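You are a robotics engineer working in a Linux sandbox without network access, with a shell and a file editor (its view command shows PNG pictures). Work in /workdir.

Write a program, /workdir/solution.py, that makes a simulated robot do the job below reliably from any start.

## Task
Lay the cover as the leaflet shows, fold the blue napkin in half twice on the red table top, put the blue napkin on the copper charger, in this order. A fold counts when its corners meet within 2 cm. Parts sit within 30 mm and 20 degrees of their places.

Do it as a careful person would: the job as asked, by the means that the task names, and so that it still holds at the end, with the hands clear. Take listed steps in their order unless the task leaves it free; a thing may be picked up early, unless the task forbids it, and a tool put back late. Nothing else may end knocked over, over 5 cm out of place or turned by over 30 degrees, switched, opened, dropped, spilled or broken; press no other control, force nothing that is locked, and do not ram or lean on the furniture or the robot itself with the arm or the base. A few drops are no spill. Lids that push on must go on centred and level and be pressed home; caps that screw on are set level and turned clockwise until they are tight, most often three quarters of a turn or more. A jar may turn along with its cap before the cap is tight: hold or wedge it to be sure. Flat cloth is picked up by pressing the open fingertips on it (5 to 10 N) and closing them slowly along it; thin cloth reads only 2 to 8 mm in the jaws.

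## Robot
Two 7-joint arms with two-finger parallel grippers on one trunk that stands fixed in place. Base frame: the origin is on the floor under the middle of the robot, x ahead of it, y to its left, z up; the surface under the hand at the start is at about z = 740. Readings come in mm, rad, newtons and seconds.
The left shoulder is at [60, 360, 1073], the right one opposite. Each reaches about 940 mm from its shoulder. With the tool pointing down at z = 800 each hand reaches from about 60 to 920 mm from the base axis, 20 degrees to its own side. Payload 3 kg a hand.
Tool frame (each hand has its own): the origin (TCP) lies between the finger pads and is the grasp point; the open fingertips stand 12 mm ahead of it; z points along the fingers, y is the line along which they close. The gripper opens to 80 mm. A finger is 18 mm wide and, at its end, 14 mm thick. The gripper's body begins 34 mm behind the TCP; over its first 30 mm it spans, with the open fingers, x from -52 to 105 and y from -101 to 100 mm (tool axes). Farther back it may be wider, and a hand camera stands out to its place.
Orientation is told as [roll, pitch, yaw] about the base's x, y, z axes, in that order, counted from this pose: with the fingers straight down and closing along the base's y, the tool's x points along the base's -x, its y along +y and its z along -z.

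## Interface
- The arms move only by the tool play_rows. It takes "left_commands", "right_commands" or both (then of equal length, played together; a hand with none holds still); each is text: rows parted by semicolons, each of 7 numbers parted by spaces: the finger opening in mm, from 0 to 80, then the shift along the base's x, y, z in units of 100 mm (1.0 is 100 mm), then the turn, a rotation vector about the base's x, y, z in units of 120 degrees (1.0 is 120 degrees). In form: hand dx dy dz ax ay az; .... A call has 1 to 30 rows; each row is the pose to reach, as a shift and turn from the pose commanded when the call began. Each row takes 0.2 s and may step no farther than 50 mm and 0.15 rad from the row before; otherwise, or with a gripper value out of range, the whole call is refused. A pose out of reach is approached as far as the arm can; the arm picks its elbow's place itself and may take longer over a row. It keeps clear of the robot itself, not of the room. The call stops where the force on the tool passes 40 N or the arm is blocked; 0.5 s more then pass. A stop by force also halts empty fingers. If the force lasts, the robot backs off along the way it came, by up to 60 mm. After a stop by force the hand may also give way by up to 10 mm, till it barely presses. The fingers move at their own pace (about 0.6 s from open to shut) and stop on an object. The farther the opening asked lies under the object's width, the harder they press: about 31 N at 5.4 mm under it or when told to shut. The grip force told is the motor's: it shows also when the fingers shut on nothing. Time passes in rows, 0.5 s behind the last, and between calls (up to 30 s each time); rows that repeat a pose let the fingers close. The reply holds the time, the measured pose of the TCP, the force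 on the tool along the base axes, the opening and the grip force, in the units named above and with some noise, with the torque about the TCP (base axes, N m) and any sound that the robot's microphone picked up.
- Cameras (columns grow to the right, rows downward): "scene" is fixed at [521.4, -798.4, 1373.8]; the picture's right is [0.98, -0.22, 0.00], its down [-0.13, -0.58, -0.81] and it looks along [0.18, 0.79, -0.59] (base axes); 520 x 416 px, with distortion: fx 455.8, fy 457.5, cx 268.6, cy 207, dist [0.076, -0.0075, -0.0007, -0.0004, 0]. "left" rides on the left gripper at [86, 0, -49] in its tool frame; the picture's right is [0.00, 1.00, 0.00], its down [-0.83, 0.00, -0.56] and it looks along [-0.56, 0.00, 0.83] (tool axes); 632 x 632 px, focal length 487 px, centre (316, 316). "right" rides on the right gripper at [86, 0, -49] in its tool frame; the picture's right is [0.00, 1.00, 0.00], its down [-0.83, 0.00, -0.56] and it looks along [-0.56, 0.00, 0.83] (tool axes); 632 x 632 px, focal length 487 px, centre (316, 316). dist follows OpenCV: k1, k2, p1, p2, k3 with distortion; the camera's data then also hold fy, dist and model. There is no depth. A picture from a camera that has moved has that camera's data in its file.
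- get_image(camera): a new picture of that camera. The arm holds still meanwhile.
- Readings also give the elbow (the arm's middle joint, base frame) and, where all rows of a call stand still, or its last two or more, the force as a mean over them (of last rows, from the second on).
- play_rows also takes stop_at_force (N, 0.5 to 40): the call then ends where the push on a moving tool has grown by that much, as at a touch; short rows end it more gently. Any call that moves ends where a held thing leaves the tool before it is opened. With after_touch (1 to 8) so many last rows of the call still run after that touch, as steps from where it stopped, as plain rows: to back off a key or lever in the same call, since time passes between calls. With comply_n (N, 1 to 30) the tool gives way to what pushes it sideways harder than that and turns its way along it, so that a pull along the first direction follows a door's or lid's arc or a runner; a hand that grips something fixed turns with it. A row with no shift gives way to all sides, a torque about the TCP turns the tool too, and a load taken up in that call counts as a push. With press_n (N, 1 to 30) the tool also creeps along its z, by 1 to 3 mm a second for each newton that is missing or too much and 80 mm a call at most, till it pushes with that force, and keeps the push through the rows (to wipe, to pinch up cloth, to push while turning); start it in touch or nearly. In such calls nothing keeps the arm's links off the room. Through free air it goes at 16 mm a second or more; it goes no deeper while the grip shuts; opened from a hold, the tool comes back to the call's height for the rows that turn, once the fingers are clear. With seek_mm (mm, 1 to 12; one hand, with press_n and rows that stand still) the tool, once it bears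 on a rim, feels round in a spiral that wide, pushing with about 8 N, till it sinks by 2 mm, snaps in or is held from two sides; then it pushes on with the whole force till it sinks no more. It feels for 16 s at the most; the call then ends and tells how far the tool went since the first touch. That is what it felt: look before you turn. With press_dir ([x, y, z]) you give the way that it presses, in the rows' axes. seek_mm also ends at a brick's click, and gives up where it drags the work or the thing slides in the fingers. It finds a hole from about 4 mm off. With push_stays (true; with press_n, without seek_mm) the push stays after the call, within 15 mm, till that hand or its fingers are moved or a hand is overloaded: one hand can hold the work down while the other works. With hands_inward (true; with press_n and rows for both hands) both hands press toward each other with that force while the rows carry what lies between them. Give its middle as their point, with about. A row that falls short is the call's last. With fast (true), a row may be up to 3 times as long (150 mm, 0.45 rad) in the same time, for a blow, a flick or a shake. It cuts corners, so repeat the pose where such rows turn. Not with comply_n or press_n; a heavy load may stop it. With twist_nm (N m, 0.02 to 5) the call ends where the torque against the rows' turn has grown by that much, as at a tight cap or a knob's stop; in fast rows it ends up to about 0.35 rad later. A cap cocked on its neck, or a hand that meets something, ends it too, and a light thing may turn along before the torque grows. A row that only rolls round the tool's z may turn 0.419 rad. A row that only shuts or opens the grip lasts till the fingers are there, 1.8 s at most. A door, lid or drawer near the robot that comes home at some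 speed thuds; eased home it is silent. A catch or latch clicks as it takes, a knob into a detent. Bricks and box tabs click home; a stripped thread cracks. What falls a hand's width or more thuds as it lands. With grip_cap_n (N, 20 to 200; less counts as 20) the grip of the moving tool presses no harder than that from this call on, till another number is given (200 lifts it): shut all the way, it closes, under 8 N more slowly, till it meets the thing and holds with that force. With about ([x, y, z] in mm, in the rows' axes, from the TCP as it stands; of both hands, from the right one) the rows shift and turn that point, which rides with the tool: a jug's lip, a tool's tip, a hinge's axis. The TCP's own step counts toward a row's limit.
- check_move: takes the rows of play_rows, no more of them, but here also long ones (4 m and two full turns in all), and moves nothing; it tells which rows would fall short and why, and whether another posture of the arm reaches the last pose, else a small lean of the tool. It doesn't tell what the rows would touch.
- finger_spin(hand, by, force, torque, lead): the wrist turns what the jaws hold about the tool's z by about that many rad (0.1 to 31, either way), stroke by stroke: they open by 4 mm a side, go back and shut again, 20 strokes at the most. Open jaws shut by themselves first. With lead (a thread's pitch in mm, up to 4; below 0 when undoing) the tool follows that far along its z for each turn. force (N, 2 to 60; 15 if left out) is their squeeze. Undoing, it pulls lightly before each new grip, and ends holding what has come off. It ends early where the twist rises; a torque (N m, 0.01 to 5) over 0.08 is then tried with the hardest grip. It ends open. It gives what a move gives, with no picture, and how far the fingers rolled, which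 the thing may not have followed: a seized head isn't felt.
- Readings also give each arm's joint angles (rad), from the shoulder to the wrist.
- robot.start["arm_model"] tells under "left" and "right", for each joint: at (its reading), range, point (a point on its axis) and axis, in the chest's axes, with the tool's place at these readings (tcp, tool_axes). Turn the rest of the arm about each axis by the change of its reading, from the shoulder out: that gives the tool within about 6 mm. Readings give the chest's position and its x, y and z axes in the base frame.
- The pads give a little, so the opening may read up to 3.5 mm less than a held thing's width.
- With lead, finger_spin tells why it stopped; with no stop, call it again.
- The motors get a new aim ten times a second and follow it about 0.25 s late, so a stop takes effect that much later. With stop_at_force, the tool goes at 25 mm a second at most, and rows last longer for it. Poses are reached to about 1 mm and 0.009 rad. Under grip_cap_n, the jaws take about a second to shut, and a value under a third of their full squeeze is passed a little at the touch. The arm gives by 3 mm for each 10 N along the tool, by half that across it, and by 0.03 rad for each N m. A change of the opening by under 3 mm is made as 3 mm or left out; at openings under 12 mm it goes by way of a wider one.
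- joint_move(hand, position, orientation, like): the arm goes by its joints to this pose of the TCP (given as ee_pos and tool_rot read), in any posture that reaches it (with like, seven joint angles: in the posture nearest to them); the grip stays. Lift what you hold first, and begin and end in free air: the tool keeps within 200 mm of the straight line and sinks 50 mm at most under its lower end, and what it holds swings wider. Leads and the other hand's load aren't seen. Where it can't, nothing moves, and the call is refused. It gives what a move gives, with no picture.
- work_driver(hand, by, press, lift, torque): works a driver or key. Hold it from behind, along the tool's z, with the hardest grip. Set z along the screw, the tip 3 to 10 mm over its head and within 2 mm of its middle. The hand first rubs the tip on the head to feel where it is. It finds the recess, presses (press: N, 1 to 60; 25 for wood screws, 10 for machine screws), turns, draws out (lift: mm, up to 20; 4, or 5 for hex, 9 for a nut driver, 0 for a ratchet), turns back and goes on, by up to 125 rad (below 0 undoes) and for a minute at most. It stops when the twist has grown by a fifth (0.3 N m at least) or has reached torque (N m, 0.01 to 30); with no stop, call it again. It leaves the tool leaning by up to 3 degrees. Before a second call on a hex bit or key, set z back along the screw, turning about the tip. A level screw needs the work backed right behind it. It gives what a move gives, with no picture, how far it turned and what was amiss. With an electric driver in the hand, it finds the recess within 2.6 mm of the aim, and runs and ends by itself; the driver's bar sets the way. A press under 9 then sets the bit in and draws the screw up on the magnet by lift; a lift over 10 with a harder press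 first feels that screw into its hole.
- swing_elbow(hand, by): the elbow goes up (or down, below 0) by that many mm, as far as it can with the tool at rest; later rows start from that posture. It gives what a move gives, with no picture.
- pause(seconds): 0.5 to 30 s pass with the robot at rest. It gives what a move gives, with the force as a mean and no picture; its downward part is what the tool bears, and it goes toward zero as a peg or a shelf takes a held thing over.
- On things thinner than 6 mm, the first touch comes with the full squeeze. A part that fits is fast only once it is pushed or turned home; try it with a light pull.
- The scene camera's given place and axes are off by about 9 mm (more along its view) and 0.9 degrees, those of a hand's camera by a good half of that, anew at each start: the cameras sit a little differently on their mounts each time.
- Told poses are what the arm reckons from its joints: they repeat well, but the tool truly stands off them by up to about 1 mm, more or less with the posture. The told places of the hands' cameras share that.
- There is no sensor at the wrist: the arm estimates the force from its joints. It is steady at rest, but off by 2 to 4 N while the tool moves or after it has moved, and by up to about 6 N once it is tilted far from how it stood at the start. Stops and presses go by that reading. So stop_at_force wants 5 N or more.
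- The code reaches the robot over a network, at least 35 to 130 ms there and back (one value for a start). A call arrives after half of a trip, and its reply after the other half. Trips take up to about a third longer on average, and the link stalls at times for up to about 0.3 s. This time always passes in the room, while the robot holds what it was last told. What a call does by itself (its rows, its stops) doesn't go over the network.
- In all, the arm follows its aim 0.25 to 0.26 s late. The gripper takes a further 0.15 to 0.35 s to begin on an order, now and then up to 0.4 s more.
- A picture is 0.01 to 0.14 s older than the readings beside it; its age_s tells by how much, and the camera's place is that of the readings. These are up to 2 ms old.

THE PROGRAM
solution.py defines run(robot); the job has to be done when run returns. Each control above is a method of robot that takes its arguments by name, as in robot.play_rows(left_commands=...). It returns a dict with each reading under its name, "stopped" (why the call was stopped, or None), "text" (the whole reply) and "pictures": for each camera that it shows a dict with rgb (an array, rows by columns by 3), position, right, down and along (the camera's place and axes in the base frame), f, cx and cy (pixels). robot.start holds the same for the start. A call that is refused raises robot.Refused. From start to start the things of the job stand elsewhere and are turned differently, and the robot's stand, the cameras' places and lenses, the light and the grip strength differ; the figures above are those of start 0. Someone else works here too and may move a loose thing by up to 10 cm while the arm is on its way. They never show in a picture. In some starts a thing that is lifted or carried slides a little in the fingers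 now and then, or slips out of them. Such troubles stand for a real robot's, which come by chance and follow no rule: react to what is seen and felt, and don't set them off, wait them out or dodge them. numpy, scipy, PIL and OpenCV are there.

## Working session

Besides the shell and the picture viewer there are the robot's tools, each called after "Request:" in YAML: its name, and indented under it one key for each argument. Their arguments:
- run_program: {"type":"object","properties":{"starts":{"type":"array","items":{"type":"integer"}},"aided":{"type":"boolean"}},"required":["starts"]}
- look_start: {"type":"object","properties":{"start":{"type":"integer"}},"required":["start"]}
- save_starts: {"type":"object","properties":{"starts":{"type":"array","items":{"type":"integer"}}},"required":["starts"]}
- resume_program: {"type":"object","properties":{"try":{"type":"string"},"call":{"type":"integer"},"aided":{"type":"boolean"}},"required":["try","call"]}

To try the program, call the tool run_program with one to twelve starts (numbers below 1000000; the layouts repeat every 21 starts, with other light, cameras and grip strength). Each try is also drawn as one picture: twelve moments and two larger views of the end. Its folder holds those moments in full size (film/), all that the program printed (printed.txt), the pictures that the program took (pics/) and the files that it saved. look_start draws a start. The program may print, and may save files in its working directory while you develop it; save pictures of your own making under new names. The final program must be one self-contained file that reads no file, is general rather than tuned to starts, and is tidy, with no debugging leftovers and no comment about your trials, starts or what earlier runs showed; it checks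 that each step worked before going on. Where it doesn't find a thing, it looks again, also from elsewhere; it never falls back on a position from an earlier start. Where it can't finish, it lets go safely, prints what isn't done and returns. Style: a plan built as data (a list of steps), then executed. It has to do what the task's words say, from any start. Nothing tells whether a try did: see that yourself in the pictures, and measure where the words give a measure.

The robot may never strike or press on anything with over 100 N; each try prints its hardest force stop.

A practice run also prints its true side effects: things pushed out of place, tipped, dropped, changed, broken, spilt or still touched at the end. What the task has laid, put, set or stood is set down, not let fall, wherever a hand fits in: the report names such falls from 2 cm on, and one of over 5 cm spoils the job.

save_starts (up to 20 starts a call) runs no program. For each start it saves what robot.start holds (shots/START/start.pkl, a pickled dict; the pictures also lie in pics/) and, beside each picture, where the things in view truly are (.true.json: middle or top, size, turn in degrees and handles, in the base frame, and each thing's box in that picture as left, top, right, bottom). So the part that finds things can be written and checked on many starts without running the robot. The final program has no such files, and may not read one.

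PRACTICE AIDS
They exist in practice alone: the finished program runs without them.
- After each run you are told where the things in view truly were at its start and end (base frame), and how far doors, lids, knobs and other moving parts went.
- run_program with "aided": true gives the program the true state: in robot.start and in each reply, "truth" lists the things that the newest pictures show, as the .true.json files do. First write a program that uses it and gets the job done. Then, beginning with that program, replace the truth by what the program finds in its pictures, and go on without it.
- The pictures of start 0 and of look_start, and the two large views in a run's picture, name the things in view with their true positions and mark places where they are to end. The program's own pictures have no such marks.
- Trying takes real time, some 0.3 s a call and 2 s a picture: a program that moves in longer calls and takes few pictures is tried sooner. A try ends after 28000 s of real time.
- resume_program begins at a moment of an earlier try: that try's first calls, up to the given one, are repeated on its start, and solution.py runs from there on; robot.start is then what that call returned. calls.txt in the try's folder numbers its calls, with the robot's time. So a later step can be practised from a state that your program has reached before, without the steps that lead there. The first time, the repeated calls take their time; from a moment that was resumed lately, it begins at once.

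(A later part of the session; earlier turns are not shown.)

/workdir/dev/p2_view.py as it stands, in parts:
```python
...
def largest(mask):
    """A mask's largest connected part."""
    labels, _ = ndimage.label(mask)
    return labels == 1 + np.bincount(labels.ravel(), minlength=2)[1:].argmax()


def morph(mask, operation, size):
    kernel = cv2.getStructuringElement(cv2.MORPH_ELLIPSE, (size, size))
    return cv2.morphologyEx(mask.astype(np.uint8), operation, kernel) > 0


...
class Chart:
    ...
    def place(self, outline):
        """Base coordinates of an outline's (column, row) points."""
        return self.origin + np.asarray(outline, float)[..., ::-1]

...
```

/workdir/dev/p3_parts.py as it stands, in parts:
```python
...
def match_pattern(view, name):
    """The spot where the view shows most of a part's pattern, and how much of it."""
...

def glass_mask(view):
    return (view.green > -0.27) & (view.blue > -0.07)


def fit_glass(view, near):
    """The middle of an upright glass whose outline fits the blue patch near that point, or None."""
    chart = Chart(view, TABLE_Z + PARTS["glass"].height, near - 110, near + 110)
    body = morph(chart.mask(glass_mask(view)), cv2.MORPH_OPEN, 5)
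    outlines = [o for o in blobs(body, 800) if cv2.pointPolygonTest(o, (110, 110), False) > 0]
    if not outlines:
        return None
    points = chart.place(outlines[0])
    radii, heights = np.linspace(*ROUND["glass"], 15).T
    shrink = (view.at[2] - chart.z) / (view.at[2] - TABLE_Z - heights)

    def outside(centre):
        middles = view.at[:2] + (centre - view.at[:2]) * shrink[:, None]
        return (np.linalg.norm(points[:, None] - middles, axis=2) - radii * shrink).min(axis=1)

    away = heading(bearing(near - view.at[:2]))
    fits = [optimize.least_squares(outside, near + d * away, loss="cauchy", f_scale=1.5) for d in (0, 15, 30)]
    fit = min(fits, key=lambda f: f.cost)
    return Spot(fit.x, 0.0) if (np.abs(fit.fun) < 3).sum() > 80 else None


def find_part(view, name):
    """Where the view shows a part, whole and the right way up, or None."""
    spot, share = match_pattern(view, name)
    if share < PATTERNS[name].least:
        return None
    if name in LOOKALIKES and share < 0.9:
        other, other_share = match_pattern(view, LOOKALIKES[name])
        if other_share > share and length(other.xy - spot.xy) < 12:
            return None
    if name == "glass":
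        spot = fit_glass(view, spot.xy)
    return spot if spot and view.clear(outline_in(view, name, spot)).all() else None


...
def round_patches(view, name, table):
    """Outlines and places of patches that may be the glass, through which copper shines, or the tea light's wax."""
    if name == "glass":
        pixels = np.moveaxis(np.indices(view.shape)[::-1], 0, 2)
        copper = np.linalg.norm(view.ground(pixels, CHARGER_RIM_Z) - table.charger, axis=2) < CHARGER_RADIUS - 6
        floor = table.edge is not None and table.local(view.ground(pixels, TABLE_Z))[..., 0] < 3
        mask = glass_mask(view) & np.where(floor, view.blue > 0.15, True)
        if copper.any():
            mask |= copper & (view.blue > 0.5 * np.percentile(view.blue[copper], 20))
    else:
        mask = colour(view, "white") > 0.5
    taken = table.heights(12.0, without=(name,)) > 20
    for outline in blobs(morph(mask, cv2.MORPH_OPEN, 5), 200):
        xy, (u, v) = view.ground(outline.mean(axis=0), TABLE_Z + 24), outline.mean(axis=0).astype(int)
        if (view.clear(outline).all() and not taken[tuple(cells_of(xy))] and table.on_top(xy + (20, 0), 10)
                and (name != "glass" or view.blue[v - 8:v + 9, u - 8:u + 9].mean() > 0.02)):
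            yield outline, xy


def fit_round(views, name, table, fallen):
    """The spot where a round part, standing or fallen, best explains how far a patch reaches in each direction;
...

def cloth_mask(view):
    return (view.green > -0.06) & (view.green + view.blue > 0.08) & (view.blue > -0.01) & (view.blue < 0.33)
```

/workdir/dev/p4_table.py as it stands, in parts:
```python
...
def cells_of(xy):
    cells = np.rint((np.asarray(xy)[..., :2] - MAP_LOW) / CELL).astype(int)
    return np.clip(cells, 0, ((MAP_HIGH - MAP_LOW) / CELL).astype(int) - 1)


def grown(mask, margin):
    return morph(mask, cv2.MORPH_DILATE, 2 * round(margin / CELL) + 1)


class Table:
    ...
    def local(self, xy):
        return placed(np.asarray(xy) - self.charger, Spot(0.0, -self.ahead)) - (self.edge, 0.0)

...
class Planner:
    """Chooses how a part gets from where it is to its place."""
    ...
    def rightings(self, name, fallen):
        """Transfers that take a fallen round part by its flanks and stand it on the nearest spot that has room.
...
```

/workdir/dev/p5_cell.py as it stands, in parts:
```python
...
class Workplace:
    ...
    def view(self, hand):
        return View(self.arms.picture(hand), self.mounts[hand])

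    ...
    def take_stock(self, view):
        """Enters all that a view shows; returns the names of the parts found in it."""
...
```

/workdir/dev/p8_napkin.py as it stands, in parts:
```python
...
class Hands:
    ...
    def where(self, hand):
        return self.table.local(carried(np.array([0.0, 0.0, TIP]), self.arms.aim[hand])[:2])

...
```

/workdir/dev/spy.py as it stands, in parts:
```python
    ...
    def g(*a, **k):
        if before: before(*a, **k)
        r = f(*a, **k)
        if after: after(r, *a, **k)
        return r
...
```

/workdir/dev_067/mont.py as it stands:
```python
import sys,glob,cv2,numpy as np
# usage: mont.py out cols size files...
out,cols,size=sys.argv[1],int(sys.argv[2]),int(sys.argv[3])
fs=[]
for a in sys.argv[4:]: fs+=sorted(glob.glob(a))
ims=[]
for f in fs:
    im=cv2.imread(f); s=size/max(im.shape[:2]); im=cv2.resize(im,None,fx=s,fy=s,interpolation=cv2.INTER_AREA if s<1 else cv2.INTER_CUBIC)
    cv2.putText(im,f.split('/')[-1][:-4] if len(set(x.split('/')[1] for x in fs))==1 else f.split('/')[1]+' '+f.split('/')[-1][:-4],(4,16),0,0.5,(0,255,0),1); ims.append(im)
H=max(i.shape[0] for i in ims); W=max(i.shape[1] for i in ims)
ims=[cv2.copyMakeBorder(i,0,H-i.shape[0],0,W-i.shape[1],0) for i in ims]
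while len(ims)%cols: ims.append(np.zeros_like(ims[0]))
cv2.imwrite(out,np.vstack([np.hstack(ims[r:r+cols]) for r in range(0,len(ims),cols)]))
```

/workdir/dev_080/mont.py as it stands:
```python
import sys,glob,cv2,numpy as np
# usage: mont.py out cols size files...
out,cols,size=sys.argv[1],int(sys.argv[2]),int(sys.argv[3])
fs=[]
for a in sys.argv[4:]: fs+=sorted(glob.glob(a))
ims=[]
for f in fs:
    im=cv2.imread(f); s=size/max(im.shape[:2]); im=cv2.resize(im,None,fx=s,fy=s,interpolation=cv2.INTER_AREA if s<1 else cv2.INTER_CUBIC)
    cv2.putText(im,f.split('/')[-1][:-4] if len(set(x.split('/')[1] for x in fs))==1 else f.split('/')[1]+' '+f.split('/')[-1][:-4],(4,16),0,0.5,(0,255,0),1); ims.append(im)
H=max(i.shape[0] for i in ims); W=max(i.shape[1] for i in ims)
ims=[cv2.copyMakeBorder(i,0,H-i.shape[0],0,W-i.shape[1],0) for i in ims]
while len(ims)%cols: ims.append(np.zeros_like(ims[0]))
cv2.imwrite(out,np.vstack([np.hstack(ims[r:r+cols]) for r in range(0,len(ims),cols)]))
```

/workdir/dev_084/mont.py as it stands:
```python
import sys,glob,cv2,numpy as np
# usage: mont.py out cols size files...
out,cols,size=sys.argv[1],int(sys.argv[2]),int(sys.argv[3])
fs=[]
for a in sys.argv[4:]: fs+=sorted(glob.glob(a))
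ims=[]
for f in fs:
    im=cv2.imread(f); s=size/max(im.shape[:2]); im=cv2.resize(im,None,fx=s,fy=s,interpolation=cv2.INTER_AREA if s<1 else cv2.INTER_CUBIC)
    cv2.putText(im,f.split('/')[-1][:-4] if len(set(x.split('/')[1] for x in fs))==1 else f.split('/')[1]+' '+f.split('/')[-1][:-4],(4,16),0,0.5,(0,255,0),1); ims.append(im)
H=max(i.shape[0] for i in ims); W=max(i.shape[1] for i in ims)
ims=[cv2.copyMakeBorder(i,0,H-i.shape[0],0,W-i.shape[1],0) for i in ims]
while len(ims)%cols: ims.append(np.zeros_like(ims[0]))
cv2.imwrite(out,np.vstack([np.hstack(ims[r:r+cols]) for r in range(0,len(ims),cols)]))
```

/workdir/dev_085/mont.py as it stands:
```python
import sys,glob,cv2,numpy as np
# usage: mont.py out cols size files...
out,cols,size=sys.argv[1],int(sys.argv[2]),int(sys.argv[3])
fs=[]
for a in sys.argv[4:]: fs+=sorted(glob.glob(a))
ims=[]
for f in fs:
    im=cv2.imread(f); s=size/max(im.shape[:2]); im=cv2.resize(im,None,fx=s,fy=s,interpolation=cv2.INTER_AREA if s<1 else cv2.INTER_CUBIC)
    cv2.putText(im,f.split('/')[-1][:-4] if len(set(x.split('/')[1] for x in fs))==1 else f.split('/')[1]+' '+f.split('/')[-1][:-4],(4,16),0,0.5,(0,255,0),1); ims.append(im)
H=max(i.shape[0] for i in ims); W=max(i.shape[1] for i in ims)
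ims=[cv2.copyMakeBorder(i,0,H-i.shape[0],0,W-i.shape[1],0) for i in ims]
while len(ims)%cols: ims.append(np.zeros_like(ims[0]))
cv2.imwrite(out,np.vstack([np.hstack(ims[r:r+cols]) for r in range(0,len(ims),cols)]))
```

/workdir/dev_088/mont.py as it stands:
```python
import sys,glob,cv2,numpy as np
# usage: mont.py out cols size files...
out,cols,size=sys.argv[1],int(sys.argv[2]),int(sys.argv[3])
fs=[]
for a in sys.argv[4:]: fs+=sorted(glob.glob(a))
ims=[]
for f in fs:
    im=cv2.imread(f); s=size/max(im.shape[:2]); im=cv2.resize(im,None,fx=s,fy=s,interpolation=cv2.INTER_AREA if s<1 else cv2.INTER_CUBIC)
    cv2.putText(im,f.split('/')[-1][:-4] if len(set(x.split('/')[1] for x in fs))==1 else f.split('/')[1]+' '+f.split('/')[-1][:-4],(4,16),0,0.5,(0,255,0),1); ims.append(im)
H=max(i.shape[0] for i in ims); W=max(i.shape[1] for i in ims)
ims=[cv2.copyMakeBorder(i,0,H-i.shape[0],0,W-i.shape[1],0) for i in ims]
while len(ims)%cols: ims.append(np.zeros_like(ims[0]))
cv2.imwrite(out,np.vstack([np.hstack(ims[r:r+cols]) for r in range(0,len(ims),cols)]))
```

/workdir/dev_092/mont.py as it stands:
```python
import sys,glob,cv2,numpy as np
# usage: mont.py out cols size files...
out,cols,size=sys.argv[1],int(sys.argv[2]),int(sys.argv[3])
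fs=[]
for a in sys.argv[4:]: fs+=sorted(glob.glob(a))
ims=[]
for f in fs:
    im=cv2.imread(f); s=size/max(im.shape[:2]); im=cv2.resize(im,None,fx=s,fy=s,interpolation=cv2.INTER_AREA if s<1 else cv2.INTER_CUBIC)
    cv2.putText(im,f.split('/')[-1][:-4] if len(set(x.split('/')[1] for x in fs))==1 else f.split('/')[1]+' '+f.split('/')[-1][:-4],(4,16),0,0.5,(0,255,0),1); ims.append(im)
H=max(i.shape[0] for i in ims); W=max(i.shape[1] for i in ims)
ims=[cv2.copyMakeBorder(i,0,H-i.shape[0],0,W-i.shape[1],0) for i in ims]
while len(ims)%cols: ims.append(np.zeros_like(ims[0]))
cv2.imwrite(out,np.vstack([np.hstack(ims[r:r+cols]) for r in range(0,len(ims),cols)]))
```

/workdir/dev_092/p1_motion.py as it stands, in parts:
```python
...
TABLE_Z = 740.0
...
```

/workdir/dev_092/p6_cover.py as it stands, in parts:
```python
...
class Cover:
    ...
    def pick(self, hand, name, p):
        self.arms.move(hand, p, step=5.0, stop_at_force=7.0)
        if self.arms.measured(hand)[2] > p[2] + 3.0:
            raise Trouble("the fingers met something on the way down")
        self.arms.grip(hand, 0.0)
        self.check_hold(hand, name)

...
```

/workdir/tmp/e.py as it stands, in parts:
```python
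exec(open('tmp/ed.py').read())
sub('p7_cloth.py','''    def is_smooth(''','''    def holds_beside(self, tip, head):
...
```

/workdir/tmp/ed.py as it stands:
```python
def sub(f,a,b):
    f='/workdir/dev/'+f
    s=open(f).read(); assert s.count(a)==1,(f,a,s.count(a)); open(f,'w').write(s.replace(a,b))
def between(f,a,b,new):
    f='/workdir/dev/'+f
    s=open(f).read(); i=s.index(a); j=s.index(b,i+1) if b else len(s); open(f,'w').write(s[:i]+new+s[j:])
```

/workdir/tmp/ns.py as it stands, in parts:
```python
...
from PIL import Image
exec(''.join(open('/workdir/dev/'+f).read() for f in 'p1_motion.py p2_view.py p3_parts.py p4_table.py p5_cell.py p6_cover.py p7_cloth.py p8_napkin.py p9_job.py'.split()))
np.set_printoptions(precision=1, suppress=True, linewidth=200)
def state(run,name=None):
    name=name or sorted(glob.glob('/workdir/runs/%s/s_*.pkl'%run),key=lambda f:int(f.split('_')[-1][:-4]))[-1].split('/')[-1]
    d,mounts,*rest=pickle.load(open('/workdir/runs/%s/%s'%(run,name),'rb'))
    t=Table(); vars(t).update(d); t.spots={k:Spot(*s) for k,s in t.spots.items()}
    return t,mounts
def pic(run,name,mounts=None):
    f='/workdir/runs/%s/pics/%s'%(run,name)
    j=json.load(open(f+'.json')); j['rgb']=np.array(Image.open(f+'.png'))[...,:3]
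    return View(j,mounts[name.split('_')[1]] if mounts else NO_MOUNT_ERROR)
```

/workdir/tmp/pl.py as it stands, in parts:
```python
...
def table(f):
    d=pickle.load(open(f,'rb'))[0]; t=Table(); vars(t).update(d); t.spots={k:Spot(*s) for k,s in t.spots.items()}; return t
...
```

```bash
cd /workdir; R=runs/093_start8016/pics; python3 dev/mont.py tmp/a.png 4 480 $R/106_left.png $R/111_right.png $R/119_right.png $R/121_right.png $R/198_right.png $R/211_left.png $R/364_left.png $R/366_left.png $R/368_left.png $R/370_left.png $R/385_left.png $R/390_right.png
```

```text
(no output)
```

View /workdir/tmp/a.png

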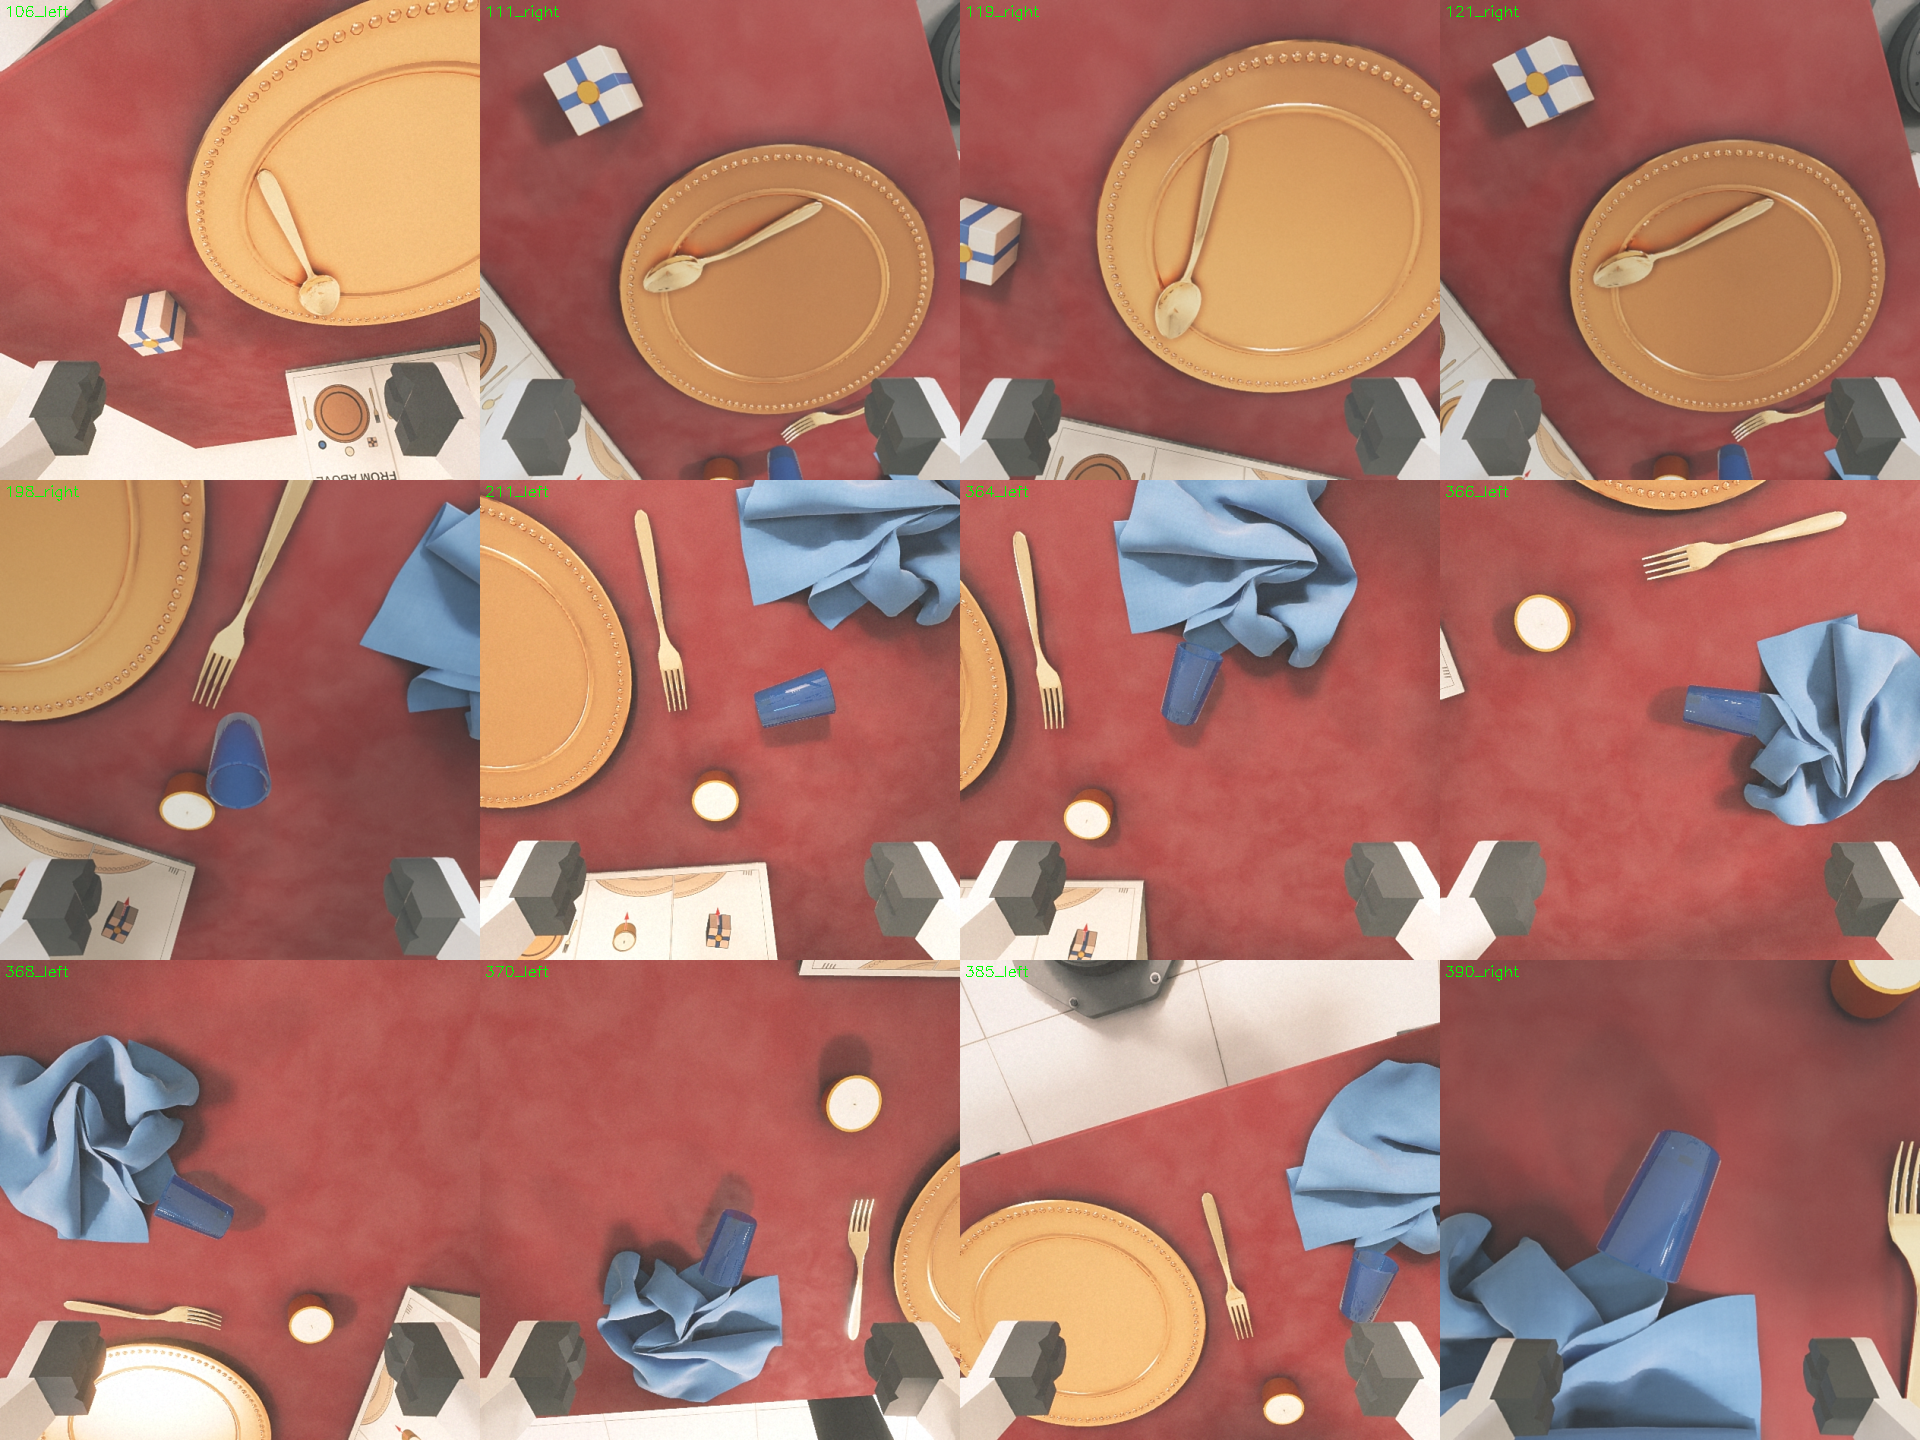

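```bash
cd /workdir; grep -H -A3 "^moving the glass" runs/0[7-9]*/log.txt | cut -c1-170 | grep -v "8016" | head -60; grep -h -B1 "^moving the glass" runs/0[7-9]*/log.txt | grep STOP | sed 's/.*measured one//' | cut -c1-120; cat > tmp/t12.py <<'EOF'
import re,glob,ast,collections
res=collections.defaultdict(list)
for f in sorted(glob.glob('/workdir/runs/0[89]*/log.txt')):
    try: q=open(f.replace('log.txt','q.txt')).read().split('\n')
    except: continue
    rows=[]
    for l in q:
        m=re.match(r'(\d+) (\d+) \((\[.*?\]).*?\) \((\[.*?\])',l)
        if m: rows.append((int(m[2]),ast.literal_eval(m[3]),ast.literal_eval(m[4])))
    for l in open(f):
        m=re.match(r'  (\d+) (glass|tea light|favour box|fork|spoon) (left|right) c\d+ (\[.*?\])->(\[.*?\])',l)
        if m:
            t=int(m[1]); g=ast.literal_eval(m[5]); h=1+(m[3]=='right')
            z=[r[h][2] for r in rows if t<r[0]<t+50 and abs(r[h][0]-g[0])<7 and abs(r[h][1]-g[1])<7 and r[h][2]<835]
            if z: res[m[2]].append(min(z))
for k,v in res.items(): print(k,len(v),sorted(collections.Counter(v).items()))
EOF
python3 tmp/t12.py
```

```text
runs/078_start3004/log.txt:moving the glass: something is in the way at its place
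runs/078_start3004/log.txt-  250 glass right c74 [710, 143, 0]->[798, -311, 0] lift 70
runs/078_start3004/log.txt-== 4 lay the favour box  call 151 T 270
runs/078_start3004/log.txt-  276 favour box right c166 [896, -279, 2]->[810, -42, 0] lift 56
--
runs/085_start5011/log.txt:moving the glass: the right hand did not get there (stopped in row 5 (right hand): the held thing left the tool; the commanded pose is now the 
runs/085_start5011/log.txt-  203 glass right c40 [672, 47, 0]->[799, -311, 0] lift 64
runs/085_start5011/log.txt-lay the glass: the glass is not to be seen
runs/085_start5011/log.txt-== 3 lay the glass  call 172 T 312
--
runs/085_start5011/log.txt:moving the glass: it is not in the fingers
runs/085_start5011/log.txt-lay the glass: the glass is not to be seen
runs/085_start5011/log.txt-== 3 lay the glass  call 289 T 532
runs/085_start5011/log.txt-lay the glass: the glass is not to be seen
--
runs/087_start6200/log.txt:moving the glass: the right hand did not get there (stopped in row 10 (right hand): the held thing left the tool; the commanded pose is now the
runs/087_start6200/log.txt-lay the fork: the glass is not to be seen
runs/087_start6200/log.txt-== 1 lay the fork  call 117 T 206
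runs/087_start6200/log.txt-lay the fork: the glass is not to be seen
--
runs/087_start6201/log.txt:moving the glass: the right hand did not get there (stopped in row 3 (right hand): the held thing left the tool; the commanded pose is now the 
runs/087_start6201/log.txt-  183 glass right c81 [714, 151, 0]->[800, -310, 0] lift [46, 68, 68, 68, 18, 18, 53, 53, 53]
runs/087_start6201/log.txt-== 4 lay the favour box  call 112 T 206
runs/087_start6201/log.txt-  213 favour box right c78 [820, -428, 42]->[810, -41, 0] lift [36, 36, 102, 43, 27, 18, 18, 18]
--
runs/092_start8008/log.txt:moving the glass: the right hand did not get there (stopped in row 10 (right hand): the held thing left the tool; the commanded pose is now the
runs/092_start8008/log.txt-lay the glass: the glass is not to be seen
runs/092_start8008/log.txt-== 3 lay the glass  call 216 T 432
runs/092_start8008/log.txt-lay the glass: the glass is not to be seen
--
 [] {'right': ([681, 104, 880, 0, 0, 0], [681, 105, 882, 0, 0, 0], [335, -216, 1174])}
 [] {'right': ([688, -89, 839, 0, 0, 36], [650, -540, 804, 0, 0, 0], [333, -321, 1249])}
 [] {'right': ([714, 154, 832, 0, -15, 30], [715, 154, 832, 0, -15, 30], [337, -194, 1123])}
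 [] {'right': ([570, 87, 839, 0, 0, 66], [800, -210, 839, 0, 0, 30], [331, -274, 1234])}
 [] {'right': ([745, 154, 856, 0, -25, 45], [745, 153, 854, 0, -25, 45], [338, -199, 1132])}
fork 92 [(752, 3), (753, 6), (754, 32), (755, 11), (756, 8), (757, 14), (758, 9), (759, 5), (760, 2), (762, 1), (766, 1)]
spoon 168 [(752, 5), (753, 50), (754, 29), (755, 10), (756, 44), (757, 22), (758, 6), (759, 1), (792, 1)]
glass 107 [(784, 14), (785, 7), (786, 81), (787, 2), (800, 1), (804, 2)]
favour box 108 [(761, 1), (762, 15), (763, 9), (764, 69), (765, 6), (768, 2), (773, 2), (789, 1), (792, 2), (793, 1)]
tea light 134 [(755, 12), (756, 35), (757, 5), (758, 72), (759, 5), (760, 1), (774, 1), (775, 1), (776, 1), (780, 1)]
```

```bash
cd /workdir; cat > tmp/t13.py <<'EOF'
exec(open('/workdir/tmp/ns.py').read())
class W(Workplace):
    def __init__(s,t,m): s.table,s.mounts=t,m
run='093_start8016'; t,m=state(run,'s_160.pkl'); w=W(t,m)
for n in ['106_left','111_right','119_right','121_right']:
    v=pic(run,n,m); print(n,[(k,np.rint(s.xy),round(s.yaw),round(float(sh),2)) for k in ('fork','spoon') for s,sh in [match_pattern(v,k)]])
t.spots.pop('glass')
out=[]
for names in (['211_left','213_left','215_left','217_left'],['364_left','366_left','368_left','370_left'],['373_left','375_left','377_left'],['379_left','381_left','383_left','385_left']):
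    vs=[pic(run,n,m) for n in names]
    for v in vs:
        print('   ', 'glass' in w.take_stock(v) and t.spots['glass'].xy, fit_round([v],'glass',t,True)); t.spots.pop('glass',None)
        im=np.clip(v.rgb,0,255).astype(np.uint8).copy()
        for o,xy in round_patches(v,'glass',t): cv2.polylines(im,[o.astype(np.int32)],True,(255,255,0),1)
        out.append(cv2.resize(im,(474,474)))
    f=fit_round(vs,'glass',t,True); print(names,f)
    if f:
        for tr in itertools.islice(Planner(t).rightings('glass',f),6): print(tr.hand,tr.pick.pose,tr.place.pose)
out=out[:12]
Image.fromarray(np.vstack([np.hstack(out[i:i+4]) for i in range(0,len(out),4)])).save('/workdir/tmp/a.png')
EOF
python3 - <<'EOF'
exec(open('tmp/ed.py').read())
sub('p3_parts.py','''def glass_mask(view):
    return (view.green > -0.27) & (view.blue > -0.07)
''','''def cloth_mask(view):
    return (view.green > -0.06) & (view.green + view.blue > 0.08) & (view.blue > -0.01) & (view.blue < 0.33)


def glass_mask(view):
    """Blue or colourless pixels, but for those of the napkin, which make far larger patches than any gleam."""
    wide = morph(cloth_mask(view), cv2.MORPH_OPEN, round(24 * view.f / (view.at[2] - TABLE_Z)) | 1)
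    napkin = morph(wide, cv2.MORPH_DILATE, 61) & morph(cloth_mask(view), cv2.MORPH_DILATE, 3)
    return (view.green > -0.27) & (view.blue > -0.07) & ~napkin
''')
s=open('dev/p3_parts.py').read()
i=s.rindex('def cloth_mask(view):')
open('dev/p3_parts.py','w').write(s[:i].rstrip()+'\n')
EOF
tail -5 dev/p3_parts.py; python3 tmp/t13.py
```

```text
    sideways = np.linspace(-9, 9, 7)[:, None, None] * [0, 1]
    pixels = view.project(with_z(placed(points + sideways, spot), PATTERNS[name].z))
    seen = view.clear(pixels).all(axis=0)
    covered = view.sample(view.off_table() * (1.0 - view.cutlery), pixels).max(axis=0) > 0.5
    return seen.sum() < len(points) / 4 or covered[seen].mean() > 0.85
106_left [('fork', array([ 654., -142.]), 0, 0.6), ('spoon', array([ 673., -145.]), -3, 0.87)]
111_right [('fork', array([ 666., -137.]), -1, 0.89), ('spoon', array([ 665., -136.]), 0, 0.66)]
119_right [('fork', array([ 666., -139.]), -1, 0.71), ('spoon', array([ 667., -140.]), -2, 0.84)]
121_right [('fork', array([ 665., -137.]), -1, 0.89), ('spoon', array([ 664., -137.]), 0, 0.67)]
    False Spot(xy=array([737.2, 192. ]), yaw=np.float64(98.17338209686339))
    False None
    False None
    False None
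['211_left', '213_left', '215_left', '217_left'] Spot(xy=array([737.2, 192. ]), yaw=np.float64(98.17338209686339))
left [730.6 237.5 762.4   0.  -20.  -81.8] [ 730.   240.   787.4    0.    62.  -190.2]
left [730.6 237.5 762.4   0.  -12.  -81.8] [ 730.   240.   788.4    0.    66.  -190.2]
    False None
    False None
    False None
    False None
['364_left', '366_left', '368_left', '370_left'] None
    False None
    False None
    False None
['373_left', '375_left', '377_left'] None
    False None
    False None
    False None
    False None
['379_left', '381_left', '383_left', '385_left'] None
```

View /workdir/tmp/a.png

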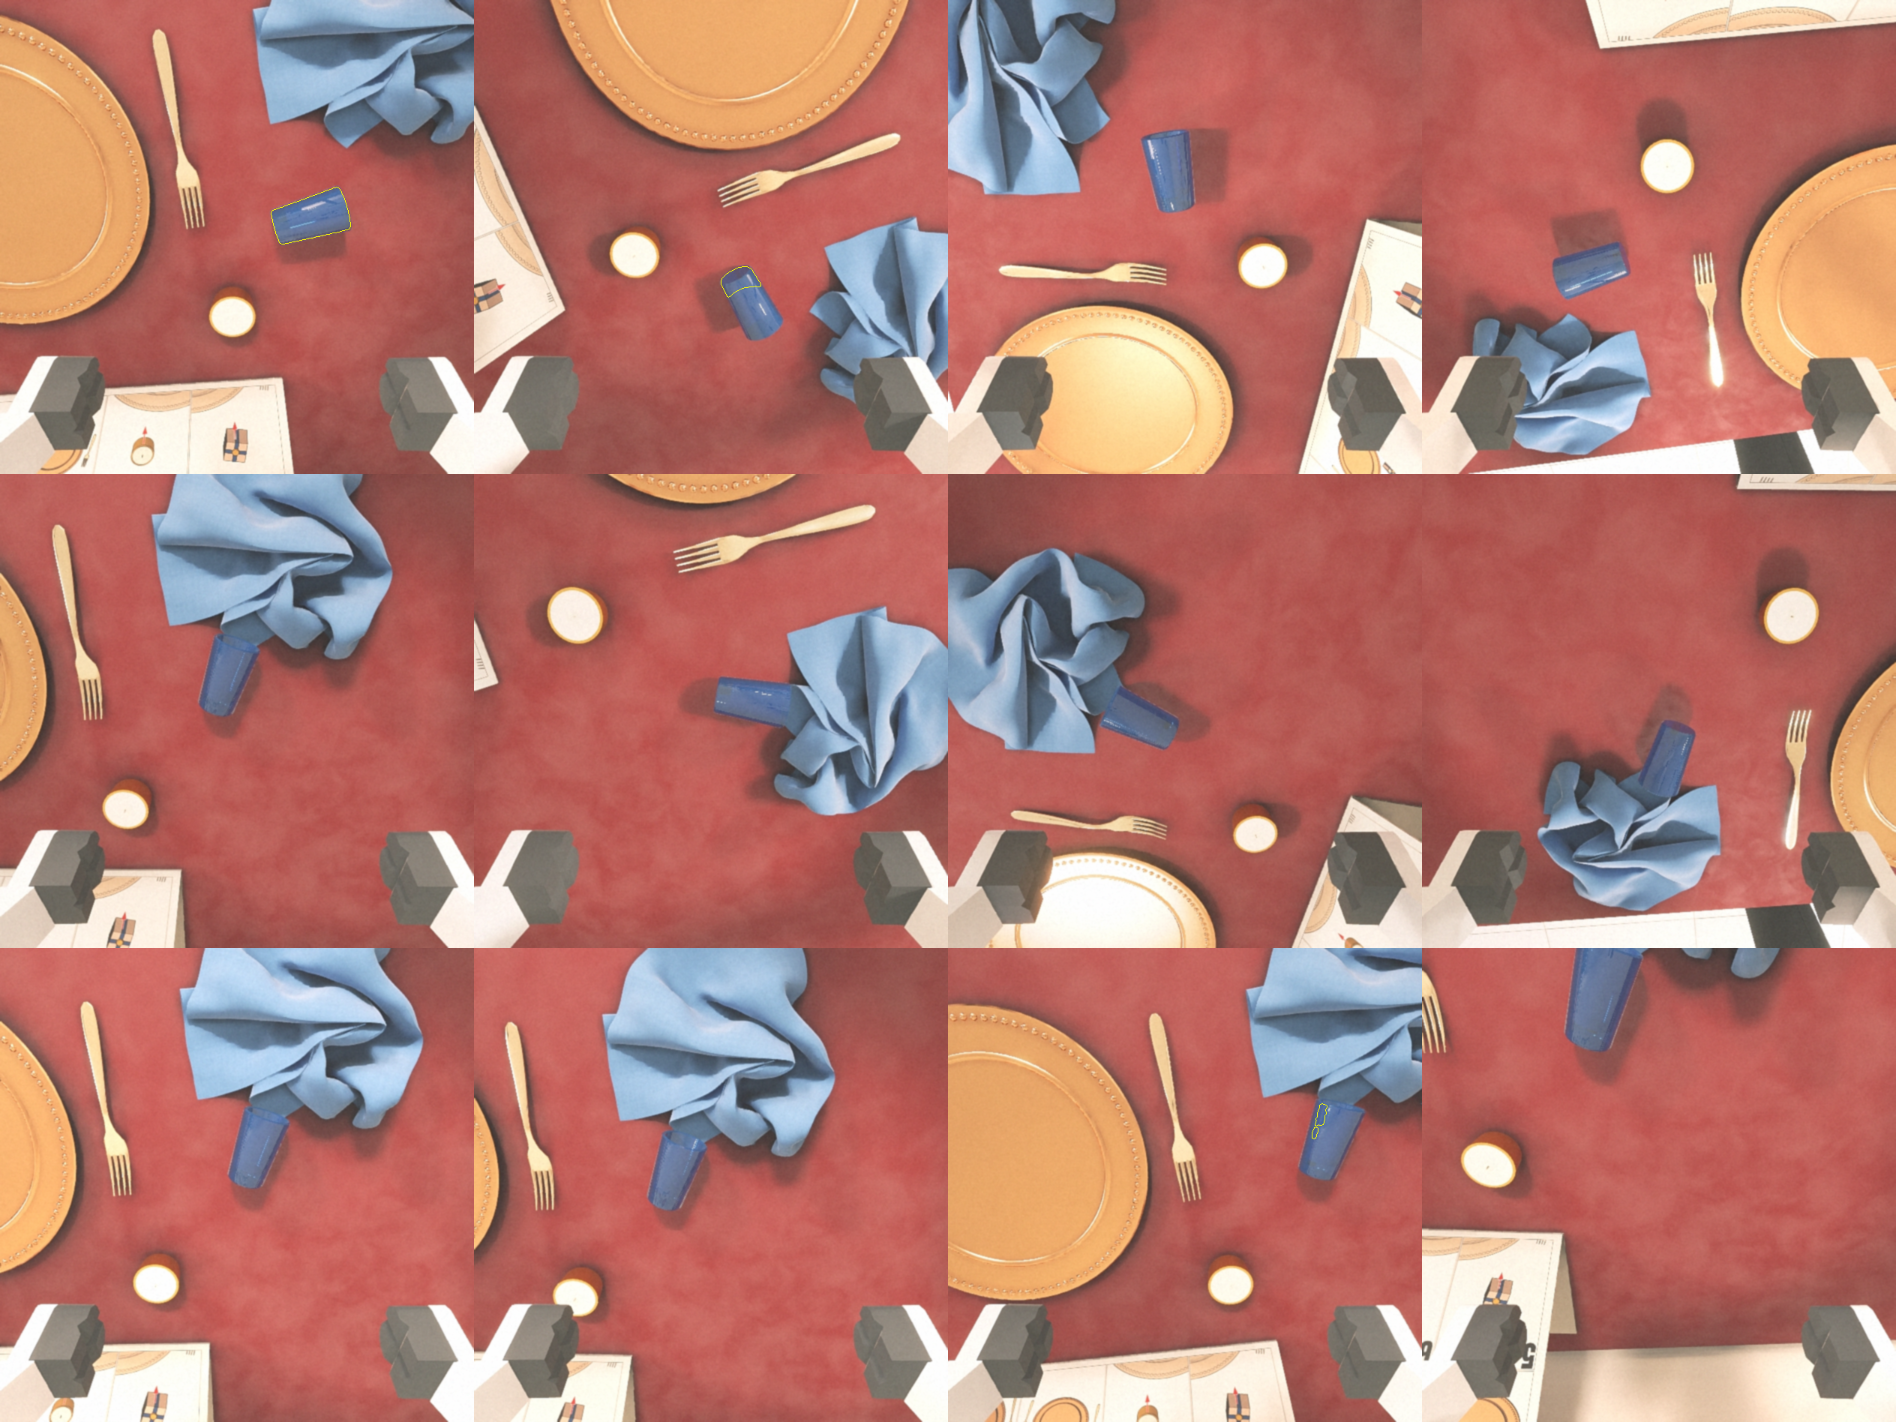

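```bash
cd /workdir; python3 - <<'EOF'
exec(open('tmp/ed.py').read())
between('p3_parts.py','def glass_mask(view):','def fit_glass','''def glass_mask(view, table):
    """Blue or colourless pixels, but for those of the floor and of the napkin, whose blue is greener."""
    ground = view.ground(np.moveaxis(np.indices(view.shape)[::-1], 0, 2), TABLE_Z)
    hue, mask = view.blue - view.green, (view.green > -0.27) & (view.blue > -0.07)
    by_napkin = grown(largest(table.cloth), 20)[tuple(np.moveaxis(cells_of(ground), 2, 0))]
    if (by_napkin & cloth_mask(view)).sum() > 5000:
        mask &= ~morph(by_napkin & (hue < np.median(hue[by_napkin & cloth_mask(view)]) + 0.1), cv2.MORPH_CLOSE, 5)
    return mask if table.edge is None else mask & ((table.local(ground)[..., 0] > 3) | (view.blue > 0.15))


''')
sub('p3_parts.py','def fit_glass(view, near):','def fit_glass(view, near, table):')
sub('p3_parts.py','chart.mask(glass_mask(view))','chart.mask(glass_mask(view, table))')
sub('p3_parts.py','def find_part(view, name):','def find_part(view, name, table):')
sub('p3_parts.py','fit_glass(view, spot.xy)','fit_glass(view, spot.xy, table)')
sub('p3_parts.py','''        floor = table.edge is not None and table.local(view.ground(pixels, TABLE_Z))[..., 0] < 3
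        mask = glass_mask(view) & np.where(floor, view.blue > 0.15, True)
''','''        mask = glass_mask(view, table)
''')
sub('p5_cell.py','find_part(view, name)','find_part(view, name, self.table)')
EOF
grep -n "find_part\|glass_mask\|fit_glass" dev/p[1-9]_*.py | grep -v old; python3 tmp/t13.py
```

```text
dev/p3_parts.py:135:def glass_mask(view, table):
dev/p3_parts.py:145:def fit_glass(view, near, table):
dev/p3_parts.py:148:    body = morph(chart.mask(glass_mask(view, table)), cv2.MORPH_OPEN, 5)
dev/p3_parts.py:166:def find_part(view, name, table):
dev/p3_parts.py:176:        spot = fit_glass(view, spot.xy, table)
dev/p3_parts.py:194:        mask = glass_mask(view, table)
dev/p5_cell.py:92:            spot = find_part(view, name, self.table)
106_left [('fork', array([ 654., -142.]), 0, 0.6), ('spoon', array([ 673., -145.]), -3, 0.87)]
111_right [('fork', array([ 666., -137.]), -1, 0.89), ('spoon', array([ 665., -136.]), 0, 0.66)]
119_right [('fork', array([ 666., -139.]), -1, 0.71), ('spoon', array([ 667., -140.]), -2, 0.84)]
121_right [('fork', array([ 665., -137.]), -1, 0.89), ('spoon', array([ 664., -137.]), 0, 0.67)]
    False Spot(xy=array([737.2, 192. ]), yaw=np.float64(98.17338209686339))
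    False Spot(xy=array([736.4, 194.7]), yaw=np.float64(98.79265133788823))
    False Spot(xy=array([735.6, 190.1]), yaw=np.float64(98.52646555863559))
    False Spot(xy=array([732.7, 193.2]), yaw=np.float64(97.60391907109795))
['211_left', '213_left', '215_left', '217_left'] Spot(xy=array([736.4, 194.7]), yaw=np.float64(98.79265133788823))
left [729.4 240.1 762.4   0.  -20.  -81.2] [ 730.   240.   787.4    0.    62.  -190.2]
left [729.4 240.1 762.4   0.  -12.  -81.2] [ 730.   240.   788.4    0.    66.  -190.2]
    [688.9 254.5] Spot(xy=array([721.5, 241.9]), yaw=np.float64(156.59804755117182))
    False Spot(xy=array([718.9, 243. ]), yaw=np.float64(156.10375580125017))
    [702.  268.1] Spot(xy=array([718.9, 238.7]), yaw=np.float64(155.31571692444652))
    False None
['364_left', '366_left', '368_left', '370_left'] Spot(xy=array([721.5, 241.9]), yaw=np.float64(156.59804755117182))
    [689.5 251.6] Spot(xy=array([721.3, 240.6]), yaw=np.float64(156.30370249198577))
    [686.1 255.8] Spot(xy=array([721. , 241.1]), yaw=np.float64(156.47456745625283))
    False Spot(xy=array([722.7, 238.8]), yaw=np.float64(156.68206984784896))
['373_left', '375_left', '377_left'] Spot(xy=array([721.3, 240.6]), yaw=np.float64(156.30370249198577))
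    False None
    False None
    [672.  257.8] Spot(xy=array([720.2, 239.6]), yaw=np.float64(155.90073749917178))
    False None
['379_left', '381_left', '383_left', '385_left'] Spot(xy=array([720.2, 239.6]), yaw=np.float64(155.90073749917178))
```

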